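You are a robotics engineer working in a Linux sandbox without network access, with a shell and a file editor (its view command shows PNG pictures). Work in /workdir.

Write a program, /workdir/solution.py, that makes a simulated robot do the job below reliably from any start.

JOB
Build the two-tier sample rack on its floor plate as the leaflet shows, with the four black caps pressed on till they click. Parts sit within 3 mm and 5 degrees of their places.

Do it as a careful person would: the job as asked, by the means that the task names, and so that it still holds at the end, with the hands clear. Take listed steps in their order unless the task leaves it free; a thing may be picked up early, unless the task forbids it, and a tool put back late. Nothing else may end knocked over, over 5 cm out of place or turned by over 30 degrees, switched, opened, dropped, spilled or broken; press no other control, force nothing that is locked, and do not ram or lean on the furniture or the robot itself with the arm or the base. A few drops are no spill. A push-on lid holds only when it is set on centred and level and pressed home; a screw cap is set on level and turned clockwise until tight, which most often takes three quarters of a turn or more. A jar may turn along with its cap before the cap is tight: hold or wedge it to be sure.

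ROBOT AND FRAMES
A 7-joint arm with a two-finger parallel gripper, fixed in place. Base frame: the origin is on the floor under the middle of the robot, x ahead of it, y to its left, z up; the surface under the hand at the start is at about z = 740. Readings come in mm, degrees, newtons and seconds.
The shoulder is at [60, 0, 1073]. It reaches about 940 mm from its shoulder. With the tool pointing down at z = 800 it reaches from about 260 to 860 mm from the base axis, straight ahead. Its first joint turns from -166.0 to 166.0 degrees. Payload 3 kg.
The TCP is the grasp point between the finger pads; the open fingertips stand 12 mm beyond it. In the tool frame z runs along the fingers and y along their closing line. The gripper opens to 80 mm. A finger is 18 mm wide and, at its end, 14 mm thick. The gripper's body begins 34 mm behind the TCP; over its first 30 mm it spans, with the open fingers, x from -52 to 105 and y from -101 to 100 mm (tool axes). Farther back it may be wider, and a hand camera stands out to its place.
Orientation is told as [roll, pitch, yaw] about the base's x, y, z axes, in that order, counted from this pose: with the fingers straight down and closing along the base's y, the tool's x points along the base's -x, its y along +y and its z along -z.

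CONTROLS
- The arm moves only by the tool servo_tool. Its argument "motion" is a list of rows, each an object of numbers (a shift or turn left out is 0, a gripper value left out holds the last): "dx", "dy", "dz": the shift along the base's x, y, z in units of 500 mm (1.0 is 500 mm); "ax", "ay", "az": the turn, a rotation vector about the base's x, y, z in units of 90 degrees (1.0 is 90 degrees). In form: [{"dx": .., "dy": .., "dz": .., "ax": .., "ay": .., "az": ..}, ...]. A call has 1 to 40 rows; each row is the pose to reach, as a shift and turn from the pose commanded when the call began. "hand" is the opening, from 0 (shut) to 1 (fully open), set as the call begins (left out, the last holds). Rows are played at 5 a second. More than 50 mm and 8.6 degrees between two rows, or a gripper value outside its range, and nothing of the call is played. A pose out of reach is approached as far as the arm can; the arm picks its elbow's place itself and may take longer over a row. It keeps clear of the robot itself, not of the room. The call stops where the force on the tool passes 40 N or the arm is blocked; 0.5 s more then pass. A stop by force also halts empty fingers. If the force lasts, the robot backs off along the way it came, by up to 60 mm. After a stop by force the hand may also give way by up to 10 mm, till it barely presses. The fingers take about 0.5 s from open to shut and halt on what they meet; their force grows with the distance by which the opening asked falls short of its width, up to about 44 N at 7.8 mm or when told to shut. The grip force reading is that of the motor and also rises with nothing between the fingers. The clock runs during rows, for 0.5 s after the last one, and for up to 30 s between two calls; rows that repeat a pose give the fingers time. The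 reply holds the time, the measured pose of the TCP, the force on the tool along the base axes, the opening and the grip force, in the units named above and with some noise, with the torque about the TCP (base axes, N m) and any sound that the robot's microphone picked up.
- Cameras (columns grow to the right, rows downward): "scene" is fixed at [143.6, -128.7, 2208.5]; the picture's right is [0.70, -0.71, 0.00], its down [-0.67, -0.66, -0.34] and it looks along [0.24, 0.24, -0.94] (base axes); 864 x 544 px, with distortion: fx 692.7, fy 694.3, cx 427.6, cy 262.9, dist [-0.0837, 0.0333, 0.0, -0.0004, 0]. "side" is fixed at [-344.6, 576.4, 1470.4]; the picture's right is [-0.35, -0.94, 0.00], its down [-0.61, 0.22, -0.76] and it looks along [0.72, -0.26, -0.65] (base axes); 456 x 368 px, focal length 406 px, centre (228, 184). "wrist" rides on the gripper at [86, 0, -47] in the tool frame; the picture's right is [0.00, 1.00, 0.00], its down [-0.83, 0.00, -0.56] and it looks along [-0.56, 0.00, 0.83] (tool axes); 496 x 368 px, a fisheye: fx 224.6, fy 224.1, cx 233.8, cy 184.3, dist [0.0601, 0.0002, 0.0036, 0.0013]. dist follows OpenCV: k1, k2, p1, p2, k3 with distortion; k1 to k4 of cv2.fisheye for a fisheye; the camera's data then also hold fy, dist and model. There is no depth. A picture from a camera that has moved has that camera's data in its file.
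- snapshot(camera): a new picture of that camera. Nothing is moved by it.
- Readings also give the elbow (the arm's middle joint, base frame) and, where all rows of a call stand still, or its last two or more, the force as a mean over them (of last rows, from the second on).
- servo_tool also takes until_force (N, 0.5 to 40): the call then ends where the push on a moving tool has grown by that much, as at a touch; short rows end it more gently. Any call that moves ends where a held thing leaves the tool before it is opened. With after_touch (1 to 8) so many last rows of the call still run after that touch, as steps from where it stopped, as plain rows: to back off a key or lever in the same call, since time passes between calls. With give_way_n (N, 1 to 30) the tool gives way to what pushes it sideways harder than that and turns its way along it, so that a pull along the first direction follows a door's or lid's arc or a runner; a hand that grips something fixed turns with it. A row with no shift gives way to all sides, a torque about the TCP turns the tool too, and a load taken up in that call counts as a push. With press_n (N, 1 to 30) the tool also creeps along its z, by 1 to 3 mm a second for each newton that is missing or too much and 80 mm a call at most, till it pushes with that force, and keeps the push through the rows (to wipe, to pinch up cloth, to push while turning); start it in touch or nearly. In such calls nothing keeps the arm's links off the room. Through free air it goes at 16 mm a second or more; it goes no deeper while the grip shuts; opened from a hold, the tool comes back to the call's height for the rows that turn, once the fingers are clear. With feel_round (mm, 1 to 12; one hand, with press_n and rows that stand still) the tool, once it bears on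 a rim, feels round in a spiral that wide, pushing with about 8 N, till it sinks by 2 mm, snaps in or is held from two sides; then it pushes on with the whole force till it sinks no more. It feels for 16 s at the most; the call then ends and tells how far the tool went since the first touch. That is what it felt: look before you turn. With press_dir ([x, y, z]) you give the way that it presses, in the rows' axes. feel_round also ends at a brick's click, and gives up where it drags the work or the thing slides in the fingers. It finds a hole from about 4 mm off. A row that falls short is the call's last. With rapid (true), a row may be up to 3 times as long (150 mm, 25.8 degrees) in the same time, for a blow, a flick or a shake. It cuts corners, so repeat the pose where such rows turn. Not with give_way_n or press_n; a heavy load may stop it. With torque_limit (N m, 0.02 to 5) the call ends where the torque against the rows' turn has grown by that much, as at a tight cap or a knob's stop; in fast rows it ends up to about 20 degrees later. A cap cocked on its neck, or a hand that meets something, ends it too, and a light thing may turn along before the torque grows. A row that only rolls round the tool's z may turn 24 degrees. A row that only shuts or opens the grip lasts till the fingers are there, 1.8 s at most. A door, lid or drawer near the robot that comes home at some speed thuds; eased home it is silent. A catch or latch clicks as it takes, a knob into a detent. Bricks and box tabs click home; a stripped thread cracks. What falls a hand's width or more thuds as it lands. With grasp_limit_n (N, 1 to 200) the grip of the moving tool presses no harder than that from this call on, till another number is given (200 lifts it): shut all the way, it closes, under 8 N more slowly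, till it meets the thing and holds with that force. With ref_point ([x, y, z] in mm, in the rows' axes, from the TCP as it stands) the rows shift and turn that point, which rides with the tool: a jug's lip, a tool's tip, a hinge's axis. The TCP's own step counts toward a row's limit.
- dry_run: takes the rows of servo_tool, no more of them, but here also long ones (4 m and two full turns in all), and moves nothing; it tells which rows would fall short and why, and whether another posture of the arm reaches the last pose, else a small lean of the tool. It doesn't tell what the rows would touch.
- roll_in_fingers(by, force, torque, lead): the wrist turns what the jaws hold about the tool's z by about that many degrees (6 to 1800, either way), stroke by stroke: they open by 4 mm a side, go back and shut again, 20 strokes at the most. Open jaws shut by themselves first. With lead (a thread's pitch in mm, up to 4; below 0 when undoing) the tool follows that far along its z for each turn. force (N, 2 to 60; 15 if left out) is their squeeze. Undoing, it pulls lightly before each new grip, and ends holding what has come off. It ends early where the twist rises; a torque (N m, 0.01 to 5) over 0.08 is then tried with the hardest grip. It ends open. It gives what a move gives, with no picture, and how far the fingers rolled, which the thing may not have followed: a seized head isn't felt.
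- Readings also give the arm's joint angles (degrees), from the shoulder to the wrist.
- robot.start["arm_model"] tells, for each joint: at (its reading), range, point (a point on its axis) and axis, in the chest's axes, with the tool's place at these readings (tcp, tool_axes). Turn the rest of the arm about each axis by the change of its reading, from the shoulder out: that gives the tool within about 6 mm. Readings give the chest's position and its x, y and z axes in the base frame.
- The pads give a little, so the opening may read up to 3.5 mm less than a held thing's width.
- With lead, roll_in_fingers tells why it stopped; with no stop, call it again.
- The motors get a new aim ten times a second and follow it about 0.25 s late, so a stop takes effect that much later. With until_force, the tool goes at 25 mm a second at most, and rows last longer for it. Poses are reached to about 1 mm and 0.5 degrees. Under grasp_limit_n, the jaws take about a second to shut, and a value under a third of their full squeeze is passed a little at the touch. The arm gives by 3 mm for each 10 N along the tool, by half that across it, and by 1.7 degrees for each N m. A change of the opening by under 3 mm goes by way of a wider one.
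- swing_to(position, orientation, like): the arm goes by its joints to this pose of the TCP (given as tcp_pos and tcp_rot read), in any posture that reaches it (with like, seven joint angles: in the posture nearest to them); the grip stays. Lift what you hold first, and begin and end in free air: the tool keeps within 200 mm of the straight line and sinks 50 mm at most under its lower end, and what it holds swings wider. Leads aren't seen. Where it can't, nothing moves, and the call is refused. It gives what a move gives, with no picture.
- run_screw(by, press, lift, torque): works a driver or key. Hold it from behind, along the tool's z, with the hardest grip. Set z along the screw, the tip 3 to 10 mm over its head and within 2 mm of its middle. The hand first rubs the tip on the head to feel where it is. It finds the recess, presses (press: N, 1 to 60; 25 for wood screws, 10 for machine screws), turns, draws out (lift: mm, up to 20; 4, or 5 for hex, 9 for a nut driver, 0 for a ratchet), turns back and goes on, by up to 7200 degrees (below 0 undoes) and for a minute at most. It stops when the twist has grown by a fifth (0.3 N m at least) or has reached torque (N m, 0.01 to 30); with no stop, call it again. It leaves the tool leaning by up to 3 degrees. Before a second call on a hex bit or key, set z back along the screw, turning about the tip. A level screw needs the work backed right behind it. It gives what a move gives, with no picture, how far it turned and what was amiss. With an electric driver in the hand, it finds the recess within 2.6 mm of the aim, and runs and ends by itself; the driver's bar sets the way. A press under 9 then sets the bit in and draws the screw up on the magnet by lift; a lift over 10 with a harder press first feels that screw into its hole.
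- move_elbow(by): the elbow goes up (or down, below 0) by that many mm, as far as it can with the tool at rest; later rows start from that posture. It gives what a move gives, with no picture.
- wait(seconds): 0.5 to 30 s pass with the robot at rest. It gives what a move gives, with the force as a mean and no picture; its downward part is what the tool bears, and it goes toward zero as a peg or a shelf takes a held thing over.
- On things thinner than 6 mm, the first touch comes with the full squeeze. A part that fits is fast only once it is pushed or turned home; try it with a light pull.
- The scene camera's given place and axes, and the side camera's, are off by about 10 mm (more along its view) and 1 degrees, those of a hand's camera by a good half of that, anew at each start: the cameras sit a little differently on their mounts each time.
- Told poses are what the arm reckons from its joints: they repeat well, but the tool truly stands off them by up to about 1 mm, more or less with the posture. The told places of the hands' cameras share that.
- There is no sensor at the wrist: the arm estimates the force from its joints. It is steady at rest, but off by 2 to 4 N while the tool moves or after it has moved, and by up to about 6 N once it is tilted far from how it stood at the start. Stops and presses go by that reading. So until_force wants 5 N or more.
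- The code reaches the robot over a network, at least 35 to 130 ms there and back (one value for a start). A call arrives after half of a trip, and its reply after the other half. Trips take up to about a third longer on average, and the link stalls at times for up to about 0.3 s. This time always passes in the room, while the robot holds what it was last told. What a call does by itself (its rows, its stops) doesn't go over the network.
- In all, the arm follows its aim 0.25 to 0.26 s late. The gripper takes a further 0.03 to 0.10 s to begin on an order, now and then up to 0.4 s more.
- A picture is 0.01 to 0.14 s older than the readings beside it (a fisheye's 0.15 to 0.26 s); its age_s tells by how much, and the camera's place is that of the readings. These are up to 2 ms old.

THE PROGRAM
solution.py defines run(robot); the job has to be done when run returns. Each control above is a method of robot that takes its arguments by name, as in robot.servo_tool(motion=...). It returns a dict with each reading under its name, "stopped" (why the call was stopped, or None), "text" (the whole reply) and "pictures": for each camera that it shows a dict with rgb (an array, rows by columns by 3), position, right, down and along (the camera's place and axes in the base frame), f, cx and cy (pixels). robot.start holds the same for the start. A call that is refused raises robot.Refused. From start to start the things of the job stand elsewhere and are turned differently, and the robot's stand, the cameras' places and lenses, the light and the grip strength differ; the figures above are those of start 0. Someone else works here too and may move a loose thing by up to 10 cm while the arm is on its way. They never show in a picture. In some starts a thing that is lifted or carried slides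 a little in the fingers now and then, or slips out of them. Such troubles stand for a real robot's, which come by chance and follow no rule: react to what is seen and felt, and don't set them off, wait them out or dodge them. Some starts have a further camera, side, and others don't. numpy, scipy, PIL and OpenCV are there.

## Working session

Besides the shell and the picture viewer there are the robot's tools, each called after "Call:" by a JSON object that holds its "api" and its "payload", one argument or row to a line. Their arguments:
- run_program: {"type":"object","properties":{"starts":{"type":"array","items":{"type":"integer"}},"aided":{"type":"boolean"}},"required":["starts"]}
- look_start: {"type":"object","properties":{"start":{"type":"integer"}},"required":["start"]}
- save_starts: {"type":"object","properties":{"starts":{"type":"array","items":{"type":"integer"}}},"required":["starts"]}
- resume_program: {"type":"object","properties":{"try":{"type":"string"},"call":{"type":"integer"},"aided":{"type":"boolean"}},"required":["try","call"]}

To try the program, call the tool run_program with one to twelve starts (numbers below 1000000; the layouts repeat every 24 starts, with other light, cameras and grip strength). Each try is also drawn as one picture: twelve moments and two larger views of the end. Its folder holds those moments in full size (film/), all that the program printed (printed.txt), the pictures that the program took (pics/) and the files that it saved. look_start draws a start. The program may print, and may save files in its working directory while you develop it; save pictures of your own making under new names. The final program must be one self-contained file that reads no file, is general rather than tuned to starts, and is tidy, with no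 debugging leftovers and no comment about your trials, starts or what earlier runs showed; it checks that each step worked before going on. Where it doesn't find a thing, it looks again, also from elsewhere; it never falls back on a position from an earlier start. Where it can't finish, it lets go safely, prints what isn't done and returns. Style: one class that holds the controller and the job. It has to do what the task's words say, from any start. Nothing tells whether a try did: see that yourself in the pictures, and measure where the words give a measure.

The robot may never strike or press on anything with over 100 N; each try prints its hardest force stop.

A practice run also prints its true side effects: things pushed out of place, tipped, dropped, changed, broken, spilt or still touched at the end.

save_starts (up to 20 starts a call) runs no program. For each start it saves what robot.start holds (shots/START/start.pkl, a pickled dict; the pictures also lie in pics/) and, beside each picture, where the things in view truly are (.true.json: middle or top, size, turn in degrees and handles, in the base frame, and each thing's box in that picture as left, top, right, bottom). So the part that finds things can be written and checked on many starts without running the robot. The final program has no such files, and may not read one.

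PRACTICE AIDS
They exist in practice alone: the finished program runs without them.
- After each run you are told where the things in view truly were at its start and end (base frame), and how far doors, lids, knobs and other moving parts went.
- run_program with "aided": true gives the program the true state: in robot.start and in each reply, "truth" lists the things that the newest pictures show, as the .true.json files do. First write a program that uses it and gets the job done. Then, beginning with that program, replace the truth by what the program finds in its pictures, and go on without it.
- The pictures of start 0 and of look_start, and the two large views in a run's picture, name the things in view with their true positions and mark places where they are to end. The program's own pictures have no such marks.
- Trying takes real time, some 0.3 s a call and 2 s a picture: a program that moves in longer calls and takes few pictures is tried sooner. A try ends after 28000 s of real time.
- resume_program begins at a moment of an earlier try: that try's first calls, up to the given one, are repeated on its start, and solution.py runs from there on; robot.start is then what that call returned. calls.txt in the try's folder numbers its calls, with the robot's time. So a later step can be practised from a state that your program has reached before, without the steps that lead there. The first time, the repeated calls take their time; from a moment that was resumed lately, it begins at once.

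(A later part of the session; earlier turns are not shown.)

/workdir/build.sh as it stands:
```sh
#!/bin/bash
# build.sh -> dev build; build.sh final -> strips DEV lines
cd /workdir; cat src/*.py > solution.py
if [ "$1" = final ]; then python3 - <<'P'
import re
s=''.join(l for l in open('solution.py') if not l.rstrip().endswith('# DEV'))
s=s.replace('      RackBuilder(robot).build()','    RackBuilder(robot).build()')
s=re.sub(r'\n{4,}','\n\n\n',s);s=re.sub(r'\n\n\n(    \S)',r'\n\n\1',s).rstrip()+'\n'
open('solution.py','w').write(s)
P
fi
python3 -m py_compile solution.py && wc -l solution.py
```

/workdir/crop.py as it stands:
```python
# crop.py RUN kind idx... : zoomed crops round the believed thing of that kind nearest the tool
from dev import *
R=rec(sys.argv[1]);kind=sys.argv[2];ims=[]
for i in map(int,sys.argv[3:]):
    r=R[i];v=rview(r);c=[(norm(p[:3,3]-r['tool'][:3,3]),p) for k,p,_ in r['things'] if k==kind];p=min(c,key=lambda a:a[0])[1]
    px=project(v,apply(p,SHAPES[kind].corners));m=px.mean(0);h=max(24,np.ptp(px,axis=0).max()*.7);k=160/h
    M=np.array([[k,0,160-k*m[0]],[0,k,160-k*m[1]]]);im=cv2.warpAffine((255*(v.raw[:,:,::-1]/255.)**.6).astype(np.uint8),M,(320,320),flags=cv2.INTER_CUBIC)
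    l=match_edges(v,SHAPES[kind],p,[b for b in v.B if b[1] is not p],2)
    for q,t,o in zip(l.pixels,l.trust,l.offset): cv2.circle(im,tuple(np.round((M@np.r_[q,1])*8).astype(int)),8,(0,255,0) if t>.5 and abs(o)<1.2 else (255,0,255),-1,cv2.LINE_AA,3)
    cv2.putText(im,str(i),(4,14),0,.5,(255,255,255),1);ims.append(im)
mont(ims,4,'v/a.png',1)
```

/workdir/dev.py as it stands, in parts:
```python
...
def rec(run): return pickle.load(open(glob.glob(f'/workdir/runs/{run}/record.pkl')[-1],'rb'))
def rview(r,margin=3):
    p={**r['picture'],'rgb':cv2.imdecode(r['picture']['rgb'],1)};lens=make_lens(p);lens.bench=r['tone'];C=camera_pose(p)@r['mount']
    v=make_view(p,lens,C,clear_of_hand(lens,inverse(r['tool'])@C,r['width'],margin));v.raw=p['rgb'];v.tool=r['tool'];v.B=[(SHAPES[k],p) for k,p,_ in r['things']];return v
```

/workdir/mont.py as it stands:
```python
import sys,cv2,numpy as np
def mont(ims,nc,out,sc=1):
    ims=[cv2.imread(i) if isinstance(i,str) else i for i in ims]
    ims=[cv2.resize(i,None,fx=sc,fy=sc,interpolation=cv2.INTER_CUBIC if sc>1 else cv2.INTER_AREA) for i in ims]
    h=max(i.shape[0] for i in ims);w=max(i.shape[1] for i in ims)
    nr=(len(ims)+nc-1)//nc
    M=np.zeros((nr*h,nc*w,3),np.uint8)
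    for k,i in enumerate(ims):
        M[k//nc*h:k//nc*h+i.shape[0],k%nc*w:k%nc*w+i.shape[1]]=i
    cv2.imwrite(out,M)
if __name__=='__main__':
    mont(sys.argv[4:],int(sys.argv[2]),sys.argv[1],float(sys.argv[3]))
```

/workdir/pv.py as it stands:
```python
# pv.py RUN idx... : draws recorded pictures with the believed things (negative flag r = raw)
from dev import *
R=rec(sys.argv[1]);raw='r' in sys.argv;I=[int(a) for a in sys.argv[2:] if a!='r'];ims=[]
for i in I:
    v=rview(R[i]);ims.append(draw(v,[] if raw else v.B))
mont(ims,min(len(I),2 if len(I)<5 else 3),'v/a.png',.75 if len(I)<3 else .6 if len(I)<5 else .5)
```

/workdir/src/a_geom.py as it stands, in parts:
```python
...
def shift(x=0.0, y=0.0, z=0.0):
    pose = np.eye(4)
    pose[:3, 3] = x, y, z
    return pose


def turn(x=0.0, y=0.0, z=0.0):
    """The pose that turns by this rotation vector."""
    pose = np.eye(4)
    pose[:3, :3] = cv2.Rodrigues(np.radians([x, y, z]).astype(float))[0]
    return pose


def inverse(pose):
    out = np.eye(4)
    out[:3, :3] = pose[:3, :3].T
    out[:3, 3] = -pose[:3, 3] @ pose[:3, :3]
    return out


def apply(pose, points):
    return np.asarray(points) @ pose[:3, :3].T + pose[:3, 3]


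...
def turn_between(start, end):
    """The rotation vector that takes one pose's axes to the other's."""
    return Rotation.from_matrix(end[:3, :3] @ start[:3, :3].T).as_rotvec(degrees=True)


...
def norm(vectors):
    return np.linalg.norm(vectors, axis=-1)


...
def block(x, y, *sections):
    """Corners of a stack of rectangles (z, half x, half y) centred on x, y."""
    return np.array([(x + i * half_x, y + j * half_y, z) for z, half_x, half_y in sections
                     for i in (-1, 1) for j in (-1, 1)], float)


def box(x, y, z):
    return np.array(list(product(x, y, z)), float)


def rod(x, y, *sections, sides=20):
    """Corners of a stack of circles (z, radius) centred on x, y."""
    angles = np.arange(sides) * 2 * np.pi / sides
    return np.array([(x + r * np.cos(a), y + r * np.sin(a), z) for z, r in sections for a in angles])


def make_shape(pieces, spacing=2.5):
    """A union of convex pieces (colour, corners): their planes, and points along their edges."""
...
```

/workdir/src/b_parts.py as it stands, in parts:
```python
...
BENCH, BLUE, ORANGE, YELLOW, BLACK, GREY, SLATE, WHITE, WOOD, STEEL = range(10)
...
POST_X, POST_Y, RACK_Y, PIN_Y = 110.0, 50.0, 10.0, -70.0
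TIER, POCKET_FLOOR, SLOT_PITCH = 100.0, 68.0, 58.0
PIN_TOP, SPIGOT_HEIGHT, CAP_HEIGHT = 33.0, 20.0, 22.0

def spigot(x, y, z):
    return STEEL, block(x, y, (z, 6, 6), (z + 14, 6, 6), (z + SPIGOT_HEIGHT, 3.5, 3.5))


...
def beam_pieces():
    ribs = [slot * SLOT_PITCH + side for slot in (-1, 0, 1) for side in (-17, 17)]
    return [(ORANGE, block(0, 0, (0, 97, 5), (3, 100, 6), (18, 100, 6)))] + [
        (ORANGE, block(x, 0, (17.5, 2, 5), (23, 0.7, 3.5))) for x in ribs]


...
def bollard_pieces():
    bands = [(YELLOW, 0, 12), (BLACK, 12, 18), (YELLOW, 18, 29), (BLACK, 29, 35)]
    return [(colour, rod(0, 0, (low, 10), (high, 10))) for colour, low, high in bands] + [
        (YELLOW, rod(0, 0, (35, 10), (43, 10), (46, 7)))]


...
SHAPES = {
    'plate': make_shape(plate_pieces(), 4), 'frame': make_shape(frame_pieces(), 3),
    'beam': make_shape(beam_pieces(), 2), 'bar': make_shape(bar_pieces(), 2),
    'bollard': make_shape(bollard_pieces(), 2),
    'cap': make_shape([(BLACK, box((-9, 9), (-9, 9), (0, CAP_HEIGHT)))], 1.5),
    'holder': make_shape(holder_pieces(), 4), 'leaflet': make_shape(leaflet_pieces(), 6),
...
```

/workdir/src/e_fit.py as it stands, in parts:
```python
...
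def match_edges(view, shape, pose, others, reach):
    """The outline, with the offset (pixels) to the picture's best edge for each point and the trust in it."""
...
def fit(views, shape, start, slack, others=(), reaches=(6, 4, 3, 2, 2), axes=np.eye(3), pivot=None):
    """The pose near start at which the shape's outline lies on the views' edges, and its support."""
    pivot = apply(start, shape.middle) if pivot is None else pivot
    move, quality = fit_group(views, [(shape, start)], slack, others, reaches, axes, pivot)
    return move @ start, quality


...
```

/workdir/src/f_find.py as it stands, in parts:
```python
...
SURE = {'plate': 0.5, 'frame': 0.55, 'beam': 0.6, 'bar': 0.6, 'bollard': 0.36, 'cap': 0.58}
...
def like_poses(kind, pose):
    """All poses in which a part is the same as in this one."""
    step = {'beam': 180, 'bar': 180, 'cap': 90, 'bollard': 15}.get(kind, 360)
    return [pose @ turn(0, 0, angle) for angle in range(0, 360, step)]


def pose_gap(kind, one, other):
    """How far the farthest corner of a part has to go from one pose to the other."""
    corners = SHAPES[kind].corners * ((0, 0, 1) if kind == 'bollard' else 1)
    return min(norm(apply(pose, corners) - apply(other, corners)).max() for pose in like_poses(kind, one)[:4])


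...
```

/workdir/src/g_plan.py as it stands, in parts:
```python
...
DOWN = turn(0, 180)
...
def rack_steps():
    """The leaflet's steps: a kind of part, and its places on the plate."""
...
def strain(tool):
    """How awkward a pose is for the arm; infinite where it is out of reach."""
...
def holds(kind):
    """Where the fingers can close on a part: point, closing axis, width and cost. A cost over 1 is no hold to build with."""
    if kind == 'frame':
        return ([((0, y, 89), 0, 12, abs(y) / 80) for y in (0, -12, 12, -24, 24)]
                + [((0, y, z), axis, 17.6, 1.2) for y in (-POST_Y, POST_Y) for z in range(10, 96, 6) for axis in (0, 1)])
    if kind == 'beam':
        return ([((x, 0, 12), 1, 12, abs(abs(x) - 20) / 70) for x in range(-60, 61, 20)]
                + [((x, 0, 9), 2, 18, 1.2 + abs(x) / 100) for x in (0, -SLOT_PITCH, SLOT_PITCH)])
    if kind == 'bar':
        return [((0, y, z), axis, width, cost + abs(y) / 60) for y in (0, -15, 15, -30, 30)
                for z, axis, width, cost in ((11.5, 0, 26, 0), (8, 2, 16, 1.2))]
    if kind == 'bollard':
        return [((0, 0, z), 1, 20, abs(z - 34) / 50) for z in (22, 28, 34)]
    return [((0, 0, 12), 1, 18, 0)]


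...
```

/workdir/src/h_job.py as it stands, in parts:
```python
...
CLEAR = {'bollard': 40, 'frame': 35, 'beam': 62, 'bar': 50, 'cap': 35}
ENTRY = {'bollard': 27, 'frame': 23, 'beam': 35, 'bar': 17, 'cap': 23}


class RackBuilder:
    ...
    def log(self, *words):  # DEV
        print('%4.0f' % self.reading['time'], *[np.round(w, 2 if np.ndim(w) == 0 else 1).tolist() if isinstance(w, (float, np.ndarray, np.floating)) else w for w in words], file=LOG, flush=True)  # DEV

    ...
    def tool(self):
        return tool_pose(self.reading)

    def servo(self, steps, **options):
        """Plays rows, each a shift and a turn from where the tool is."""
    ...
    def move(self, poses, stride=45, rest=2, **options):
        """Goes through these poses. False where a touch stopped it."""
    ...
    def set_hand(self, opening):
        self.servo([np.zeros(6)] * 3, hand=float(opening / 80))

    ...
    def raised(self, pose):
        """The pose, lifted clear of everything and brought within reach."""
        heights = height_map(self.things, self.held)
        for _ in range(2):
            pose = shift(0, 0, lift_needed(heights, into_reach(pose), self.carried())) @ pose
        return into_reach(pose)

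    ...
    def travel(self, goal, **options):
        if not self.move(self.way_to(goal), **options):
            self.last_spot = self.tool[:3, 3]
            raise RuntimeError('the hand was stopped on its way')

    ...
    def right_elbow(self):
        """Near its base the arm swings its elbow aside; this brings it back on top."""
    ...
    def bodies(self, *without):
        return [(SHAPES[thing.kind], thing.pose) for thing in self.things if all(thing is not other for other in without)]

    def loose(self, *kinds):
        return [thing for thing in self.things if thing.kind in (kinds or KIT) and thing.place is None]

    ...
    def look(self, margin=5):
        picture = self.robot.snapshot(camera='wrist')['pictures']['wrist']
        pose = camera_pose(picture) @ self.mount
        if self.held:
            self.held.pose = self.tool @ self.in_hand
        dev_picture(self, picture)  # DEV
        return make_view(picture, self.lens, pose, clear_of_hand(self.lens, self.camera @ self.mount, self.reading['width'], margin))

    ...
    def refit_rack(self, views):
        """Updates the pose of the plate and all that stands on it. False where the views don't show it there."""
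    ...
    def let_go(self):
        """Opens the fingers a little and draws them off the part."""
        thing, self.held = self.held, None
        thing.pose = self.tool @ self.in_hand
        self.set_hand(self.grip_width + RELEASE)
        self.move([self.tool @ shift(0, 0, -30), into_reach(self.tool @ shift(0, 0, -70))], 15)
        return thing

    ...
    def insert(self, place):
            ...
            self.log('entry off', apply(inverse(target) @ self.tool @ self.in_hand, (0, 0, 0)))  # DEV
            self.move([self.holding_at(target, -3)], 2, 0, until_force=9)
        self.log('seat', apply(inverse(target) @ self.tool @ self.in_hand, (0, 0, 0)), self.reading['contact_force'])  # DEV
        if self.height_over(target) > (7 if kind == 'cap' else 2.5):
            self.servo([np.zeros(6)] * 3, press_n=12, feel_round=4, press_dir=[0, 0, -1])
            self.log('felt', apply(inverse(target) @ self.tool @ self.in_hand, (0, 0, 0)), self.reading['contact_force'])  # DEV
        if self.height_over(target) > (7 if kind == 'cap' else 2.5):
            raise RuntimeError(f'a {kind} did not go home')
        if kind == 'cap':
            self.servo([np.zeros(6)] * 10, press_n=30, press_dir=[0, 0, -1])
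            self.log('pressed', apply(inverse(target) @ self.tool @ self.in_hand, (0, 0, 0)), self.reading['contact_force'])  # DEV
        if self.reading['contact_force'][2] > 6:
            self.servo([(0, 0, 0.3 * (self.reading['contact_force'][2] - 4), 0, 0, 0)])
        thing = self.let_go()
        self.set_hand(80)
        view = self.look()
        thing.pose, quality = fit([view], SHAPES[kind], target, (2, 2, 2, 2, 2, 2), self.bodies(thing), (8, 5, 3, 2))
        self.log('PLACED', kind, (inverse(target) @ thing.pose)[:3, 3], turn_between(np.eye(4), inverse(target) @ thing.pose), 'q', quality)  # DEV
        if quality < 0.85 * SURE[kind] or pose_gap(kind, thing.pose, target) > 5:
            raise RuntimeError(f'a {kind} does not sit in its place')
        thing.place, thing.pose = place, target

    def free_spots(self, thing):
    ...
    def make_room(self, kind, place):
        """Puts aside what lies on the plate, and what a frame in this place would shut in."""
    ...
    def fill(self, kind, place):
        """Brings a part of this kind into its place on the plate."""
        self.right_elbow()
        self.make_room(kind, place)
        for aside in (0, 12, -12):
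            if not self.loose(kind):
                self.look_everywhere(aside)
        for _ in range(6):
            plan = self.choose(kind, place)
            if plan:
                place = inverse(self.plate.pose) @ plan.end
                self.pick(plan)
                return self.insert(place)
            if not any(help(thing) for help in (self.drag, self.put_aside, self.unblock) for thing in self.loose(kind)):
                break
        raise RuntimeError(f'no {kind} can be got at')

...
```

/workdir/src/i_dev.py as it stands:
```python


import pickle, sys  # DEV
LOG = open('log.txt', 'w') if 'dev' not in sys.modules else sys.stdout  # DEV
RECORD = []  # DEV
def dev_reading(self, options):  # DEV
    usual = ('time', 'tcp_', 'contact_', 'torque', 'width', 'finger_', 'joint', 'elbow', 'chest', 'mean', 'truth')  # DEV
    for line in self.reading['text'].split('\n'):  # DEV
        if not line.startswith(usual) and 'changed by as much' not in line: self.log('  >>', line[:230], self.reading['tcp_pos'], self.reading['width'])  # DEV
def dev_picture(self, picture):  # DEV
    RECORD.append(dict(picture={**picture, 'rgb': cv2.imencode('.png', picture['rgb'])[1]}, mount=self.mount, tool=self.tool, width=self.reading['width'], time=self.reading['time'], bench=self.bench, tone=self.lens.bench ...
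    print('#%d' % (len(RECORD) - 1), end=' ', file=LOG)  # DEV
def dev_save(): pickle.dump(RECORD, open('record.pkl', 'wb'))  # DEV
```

View /workdir/v/a.png

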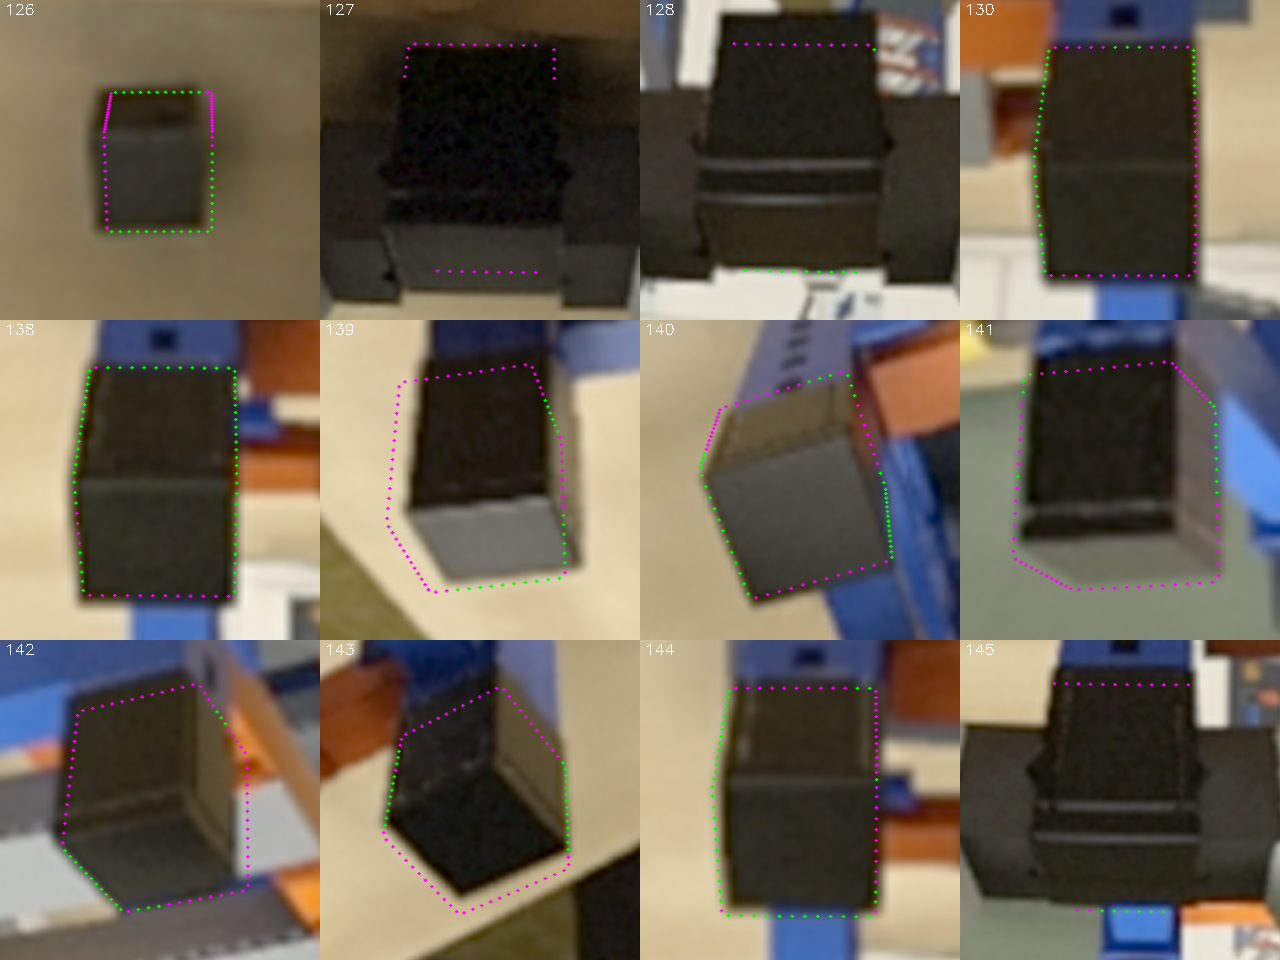

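```bash
cd /workdir && cat > t11.py <<'E'
# dimension check: placed parts at nominal height, single views
from dev import *
import re
R=rec('010_start0');L=open('runs/010_start0/log.txt').read()
def placed(kind): return [int(m) for m in re.findall(r'#(\d+) +\d+ PLACED '+kind+' ',L)]
def target(r,kind):
    P=[p for k,p,_ in r['things'] if k=='plate'][0]
    cur=min((p for k,p,_ in r['things'] if k==kind),key=lambda p:norm(p[:3,3]-r['tool'][:3,3]))
    T=min((P@pl for k,pls in rack_steps() if k==kind for pl in pls),key=lambda T:norm(T[:3,3]-cur[:3,3]))
    return T,cur
def test(kind,shape,idx):
    out=[]
    for i in idx:
        v=V.setdefault(i,None) or rview(R[i]);V[i]=v;T,cur=target(R[i],kind)
        p,q=fit([v],shape,T,(2,2,.01,.01,.01,1),[b for b in v.B if b[1] is not cur],(6,4,3,2))
        l=match_edges(v,shape,p,[b for b in v.B if b[1] is not cur],3);w=l.trust*l.share
        out.append([q,np.sqrt((w*np.minimum(l.offset**2,4)).sum()/w.sum()),*((p[:3,3]-T[:3,3])@v.tool[:3,:2])])
    return np.mean(out,0)
V={}
if __name__=='__main__':
  for w in (18.5,19,19.5,20):
    for h in (22,23,24,25,26): print('cap',w,h,test('cap',make_shape([(BLACK,box((-w/2,w/2),(-w/2,w/2),(0,h)))],1.5),placed('cap')))
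E
python3 t11.py; python3 crop.py 010_start0 bollard 16 17 18 19 20 23 24 25
```

```text
cap 18.5 22 [ 0.67  0.84 -0.6  -0.26]
cap 18.5 23 [ 0.86  0.46 -0.5  -0.24]
cap 18.5 24 [ 0.89  0.31 -0.11 -0.18]
cap 18.5 25 [ 0.84  0.46  0.52 -0.12]
cap 18.5 26 [ 0.66  0.84  0.41 -0.1 ]
cap 19 22 [ 0.74  0.69 -1.7  -0.32]
cap 19 23 [ 0.9   0.4  -0.65 -0.26]
cap 19 24 [ 0.88  0.44 -0.06 -0.2 ]
cap 19 25 [ 0.7   0.8   0.03 -0.11]
cap 19 26 [ 0.62  0.96  0.18 -0.06]
cap 19.5 22 [ 0.85  0.63 -1.16 -0.34]
cap 19.5 23 [ 0.84  0.64 -0.62 -0.15]
cap 19.5 24 [ 0.67  0.91 -0.2   0.01]
cap 19.5 25 [ 0.52  1.2  -0.13  0.02]
cap 19.5 26 [ 0.5   1.12  0.08 -0.06]
cap 20 22 [ 0.64  0.98 -1.12 -0.08]
cap 20 23 [ 0.58  1.11 -0.51  0.11]
cap 20 24 [ 0.5   1.28 -0.43  0.19]
cap 20 25 [ 0.46  1.37 -0.23  0.25]
cap 20 26 [ 0.45  1.18 -0.    0.31]
```

View /workdir/v/a.png

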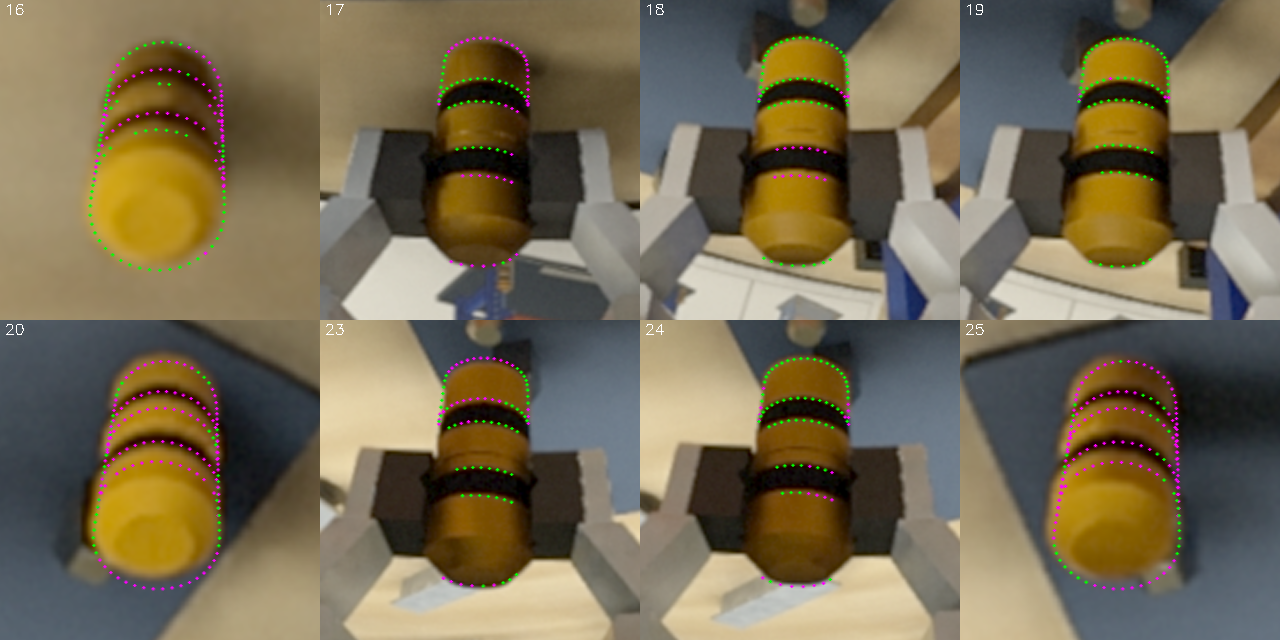

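```bash
cd /workdir && cat > t12.py <<'E'
from t11 import *
def score(kind,shape,idx):
    out=[]
    for i in idx:
        v=V.get(i) or rview(R[i]);V[i]=v;T,cur=target(R[i],kind)
        if any(R[i]['held']):
            j=max(j for j in range(i+1) if any(R[j]['held']) and not any(R[j-1]['held']))
            T=v.tool@inverse(R[j]['tool'])@R[j]['things'][R[j]['held'].index(True)][1];cur=R[i]['things'][R[i]['held'].index(True)][1]
        elif i not in placed(kind): T=cur
        o=[b for b in v.B if b[1] is not cur and norm(b[1][:3,3]-T[:3,3])<200]
        p,q=fit([v],shape,T,(2,2,.01,.01,.01,1),o,(5,3,2))
        l=match_edges(v,shape,p,o,3);w=l.trust*l.share
        out.append([q,np.sqrt((w*np.minimum(l.offset**2,4)).sum()/w.sum())])
    return np.mean(out,0)
def tune(kind,f,x,idx,steps=(1,.5,.25)):
    x=np.array(x,float);val=lambda x:(lambda s:(s[1]-s[0],s))(score(kind,make_shape(f(*x),2),idx));best=val(x);print(kind,x,best[1])
    for st in steps:
        for k in range(len(x)):
            for sg in (1,-1):
                moved=False
                while True:
                    y=x.copy();y[k]+=sg*st;c=val(y)
                    if c[0]<best[0]-.002: x,best,moved=y,c,True
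                    else: break
                if moved: break
        print(kind,x,best[1],flush=True)
def bol(r,a,b,c,d,s,m,mr,h,tr):
    return [(col,rod(0,0,(lo,r),(hi,r))) for col,lo,hi in [(YELLOW,0,a),(BLACK,a,b),(YELLOW,b,c),(BLACK,c,d)]]+[(YELLOW,rod(0,0,(d,r),(s,r),(m,mr),(h,tr)))]
if __name__=='__main__':
  tune('bollard',bol,(10,12,18,29,35,41,44.5,8.5,46.5,5),[16,18,19,20,21,23,24,25])
E
time python3 t12.py; python3 crop.py 010_start0 beam 75 76 77 78 90 91 102 103
```

```text
bollard [10.  12.  18.  29.  35.  41.  44.5  8.5 46.5  5. ] [0.6  0.79]
bollard [10.  12.  18.  30.  36.  43.  44.5  8.5 46.5  6. ] [0.59 0.61]
bollard [10.  12.  17.5 30.  36.  43.  44.   8.5 46.5  6. ] [0.58 0.55]
bollard [10.   11.75 17.5  30.   35.75 43.   44.    8.5  46.5   6.  ] [0.58 0.53]
real	0m9.641s
user	0m9.977s
sys	0m0.346s
```

```bash
cd /workdir && python3 pv.py 010_start0 77 78 110 113
```

```text
(no output)
```

View /workdir/v/a.png

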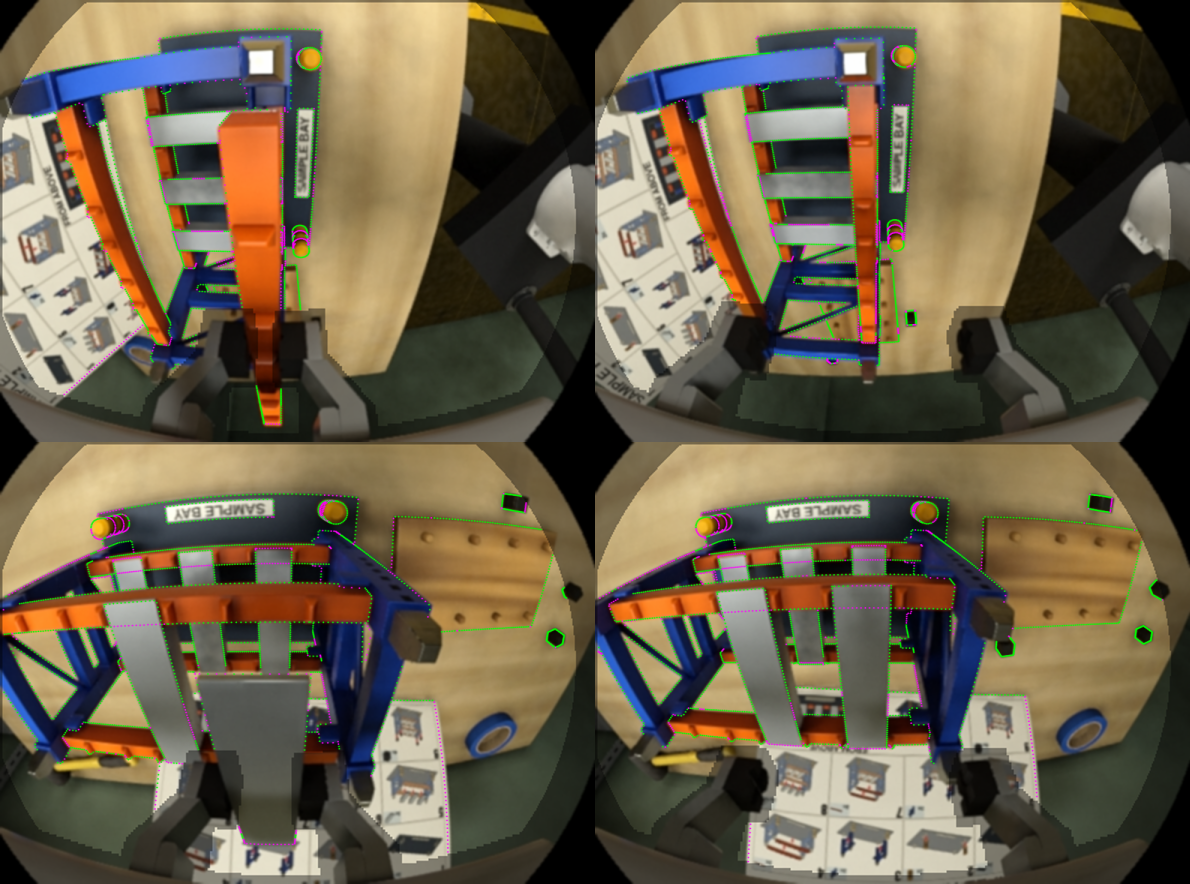

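```bash
cd /workdir && cat > t13.py <<'E'
from t12 import *
def inhand(kind): return [i for i,r in enumerate(R) if any(r['held']) and r['things'][r['held'].index(True)][0]==kind and any(R[i-1]['held']) and not any(R[i-2]['held'])]
def beam(l,w,h,ch,rw,rt,rh,tw,tt,side):
    ribs=[slot*58+s for slot in (-1,0,1) for s in (-side,side)]
    return [(ORANGE,block(0,0,(0,l-ch,w-1),(3,l,w),(h,l,w)))]+[(ORANGE,block(x,0,(h-.5,rt,rw),(rh,max(tt,.1),tw))) for x in ribs]
def bar(w,l,h,t):
    return [(GREY,box((-w,w),(-l,l),(h-max(t,.1),h))),(STEEL,box((-w+.1,w-.1),(-l+.1,l-.1),(13.4,max(13.5,h-max(t,.1))))),(STEEL,box((-12,12),(-42,42),(0,13.5)))]
def frame(p,tb0,tb1,tw,pw,px,p0,p1,lb0,lb1):
    brace = apply(shift(0, 0, 56) @ turn(-60.7), rod(0, 0, (-47, 2.5), (47, 2.5), sides=6))
    pieces = [(BLUE, brace)] + [(BLUE, box((-tw, tw), (-42, 42), z)) for z in ((lb0,lb1), (tb0,tb1))]
    for y in (-POST_Y, POST_Y):
        pieces += [(BLUE, block(0, y, (0, p,p), (TIER, p,p))), spigot(0, y, TIER),(BLUE, box((8.5, px), (y - pw, y + pw), (p0, POCKET_FLOOR)))]
        pieces += [(BLUE, box((8.5, px), (y + 7 * side, y + pw * side), (67, p1))) for side in (-1, 1)]
    return pieces
def cap(w,h): return [(BLACK,box((-w,w),(-w,w),(0,h)))]
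tune('cap',cap,(9.3,24),placed('cap')+inhand('cap')[1:3],(.5,.25))
tune('beam',beam,(100,6,18,3,5,2,23,3.5,.7,17),placed('beam')[:4]+inhand('beam')[:4])
tune('bar',bar,(13,56,16,.2),placed('bar')+inhand('bar'))
tune('frame',frame,(8.8,82,96,6,9.5,22,65,79,16.5,30.5),placed('frame')+inhand('frame'),(.5,.25))
E
time python3 t13.py;  python3 crop.py 010_start0 bar 105 106 109 110 111 112 122 123
```

```text
cap [ 9.3 24. ] [0.8  0.42]
cap [ 9.3 24.5] [0.85 0.33]
cap [ 9.3 24.5] [0.85 0.33]
beam [100.    6.   18.    3.    5.    2.   23.    3.5   0.7  17. ] [0.82 0.63]
beam [101.    6.   18.    3.    6.    4.   23.    3.5   0.7  17. ] [0.85 0.6 ]
beam [101.5   6.   18.    2.5   6.    4.   23.    3.5   0.7  17. ] [0.85 0.6 ]
beam [101.5    6.    18.25   2.5    6.     3.75  23.     3.5    0.7   17.  ] [0.86 0.59]
bar [13.  56.  16.   0.2] [0.74 0.44]
bar [13.  56.  16.   0.2] [0.74 0.44]
bar [13.  56.  16.5  0.2] [0.74 0.42]
bar [13.   56.   16.25  0.45] [0.74 0.4 ]
frame [ 8.8 82.  96.   6.   9.5 22.  65.  79.  16.5 30.5] [0.72 0.68]
frame [ 8.8 82.  96.5  6.   9.  22.  65.  79.  16.5 30.5] [0.75 0.63]
frame [ 8.8  82.   96.5   6.    9.   22.   65.25 79.   16.5  30.75] [0.76 0.63]
real	0m33.790s
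user	0m35.096s
sys	0m1.058s
```

View /workdir/v/a.png

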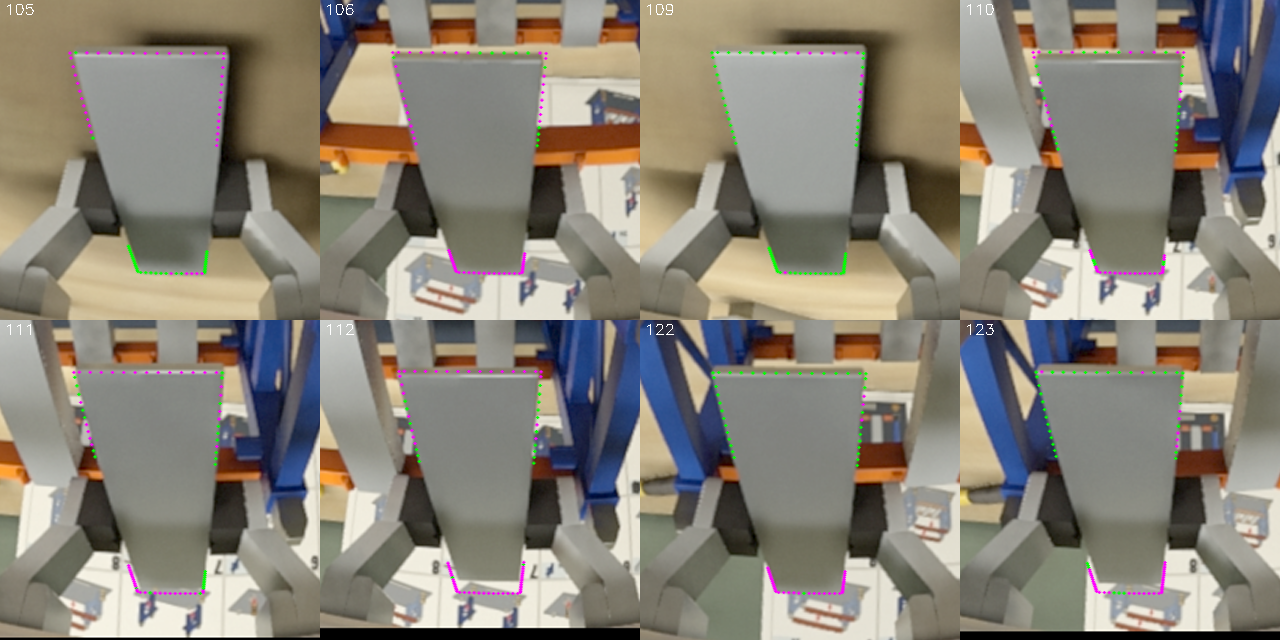

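```bash
cd /workdir && python3 - <<'E'
import re
def sub(f,a,b):
    s=open(f).read();assert s.count(a)==1,(f,a,s.count(a));open(f,'w').write(s.replace(a,b))
f='src/b_parts.py'
sub(f,"33.0, 20.0, 22.0","33.0, 20.0, 24.0")
sub(f,"box((-9, 9), (-9, 9), (0, CAP_HEIGHT)))], 1.5)","block(0, 0, (0, 9.3, 9.3), (CAP_HEIGHT, 9.3, 9.3)))], 1.5)")
sub(f,"(YELLOW, 18, 29), (BLACK, 29, 35)]","(YELLOW, 18, 30), (BLACK, 30, 36)]")
sub(f,"(35, 10), (43, 10), (46, 7)","(36, 10), (42.5, 10), (46.3, 6)")
sub(f,"(17.5, 2, 5), (23, 0.7, 3.5)","(17.5, 3.2, 5.9), (23, 0.7, 3.5)")
sub(f,"(0, 97, 5), (3, 100, 6), (18, 100, 6)","(0, 98, 5), (3, 100.5, 6), (18, 100.5, 6)")
sub('src/g_plan.py',"[((0, 0, 12), 1, 18, 0)]","[((0, 0, 15), 1, 19, 0)]")
f='src/h_job.py'
sub(f,"""        picture = self.robot.snapshot(camera='wrist')['pictures']['wrist']
""","""        shot = self.robot.snapshot(camera='wrist')
        picture = shot['pictures']['wrist']
""")
sub(f,"dev_picture(self, picture)","dev_picture(self, picture, shot)")
sub('src/i_dev.py',"def dev_picture(self, picture)","def dev_picture(self, picture, shot)")
sub('src/i_dev.py',"truth=self.reading.get('truth')","truth=shot.get('truth')")
sub(f,"""        if kind == 'cap':
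            self.servo([np.zeros(6)] * 10, press_n=30, press_dir=[0, 0, -1])
            self.log('pressed', apply(inverse(target) @ self.tool @ self.in_hand, (0, 0, 0)), self.reading['contact_force'])  # DEV
        if self.reading['contact_force'][2] > 6:
            self.servo([(0, 0, 0.3 * (self.reading['contact_force'][2] - 4), 0, 0, 0)])
        thing = self.let_go()
        self.set_hand(80)
        view = self.look()
        thing.pose, quality = fit([view], SHAPES[kind], target, (2, 2, 2, 2, 2, 2), self.bodies(thing), (8, 5, 3, 2))
""","""        if self.reading['contact_force'][2] > 6:
            self.servo([(0, 0, 0.3 * (self.reading['contact_force'][2] - 4), 0, 0, 0)])
        thing = self.let_go()
        self.set_hand(80)
        view = self.look()
        self.refit_rack([view])
        target = self.plate.pose @ place
        thing.pose, quality = fit([view], SHAPES[kind], target, (1, 1, 0.01, 0.005, 0.005, 1), self.bodies(thing), (5, 3, 2))
""")
sub(f,"""        if quality < 0.85 * SURE[kind] or pose_gap(kind, thing.pose, target) > 5:
            raise RuntimeError(f'a {kind} does not sit in its place')
        thing.place, thing.pose = place, target
""","""        if quality < 0.8 * SURE[kind] or pose_gap(kind, thing.pose, target) > SEATED:
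            raise RuntimeError(f'a {kind} is not seen in its place')
        return thing

    def press_cap(self, cap):
        \"\"\"Presses a cap home with the tips of the shut fingers.\"\"\"
        tool = min((pose @ shift(0, 0, CAP_HEIGHT + 13) @ DOWN for pose in like_poses('cap', cap.pose)),
                   key=lambda pose: strain(pose) + norm(turn_between(pose, self.tool)) / 90)
        self.travel(self.raised(tool), hand=0.0)
        self.move([shift(0, 0, 6) @ tool], 5, 0, until_force=8)
        self.move([shift(0, 0, -3) @ tool], 2, 0, until_force=6)
        self.log('cap touched', self.tool[2, 3] - tool[2, 3])  # DEV
        for force in (10, 13, 16, 19, 22, 26, 30):
            self.servo([np.zeros(6)] * 6, press_n=force, press_dir=[0, 0, -1])
            self.log('cap pressed', force, self.tool[2, 3] - tool[2, 3], self.reading['contact_force'])  # DEV
        self.move([shift(0, 0, 40) @ tool], 8, 0)
""")
sub(f,"""        self.right_elbow()
        self.make_room(kind, place)
""","""        thing = next((thing for thing in self.loose(kind) if pose_gap(kind, thing.pose, self.plate.pose @ place) < SEATED),
                     None) or self.fetch(kind, place)
        thing.place, thing.pose = place, self.plate.pose @ place
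        if kind == 'cap':
            self.press_cap(thing)

    def fetch(self, kind, place):
        self.right_elbow()
        self.make_room(kind, place)
""")
sub(f,"'cap': 23}\n","'cap': 23}\nSEATED = 4.5\n")
open('ed.py','w').write('''def sub(f,a,b):
    s=open(f).read();assert s.count(a)==1,(f,a,s.count(a));open(f,'w').write(s.replace(a,b))
''')
E
cat > lg.sh <<'E'
#!/bin/bash
# lg.sh RUNPREFIX : the notable lines of each try
for d in runs/$1*; do echo "== $d $(tail -1 $d/log.txt | grep -o '#[0-9]* *$') t=$(grep -v '^$' $d/log.txt | sed 's/#[0-9]* //g' | awk 'NF{t=$1}END{print t}') $(tail -1 $d/printed.txt | cut -c1-150)"; grep -E "TROUBLE|>>|felt|aside|DRAG|found|swung|SLID|TURN|missing \{'" $d/log.txt | grep -v "heard: snap\|stops so far" | sed -E 's/(#[0-9]+ )+(#[0-9]+ )/\2/' | cut -c1-${W:-150} | head -${N:-14}; done
E
chmod +x lg.sh; ./build.sh
```

```text
1452 solution.py
```

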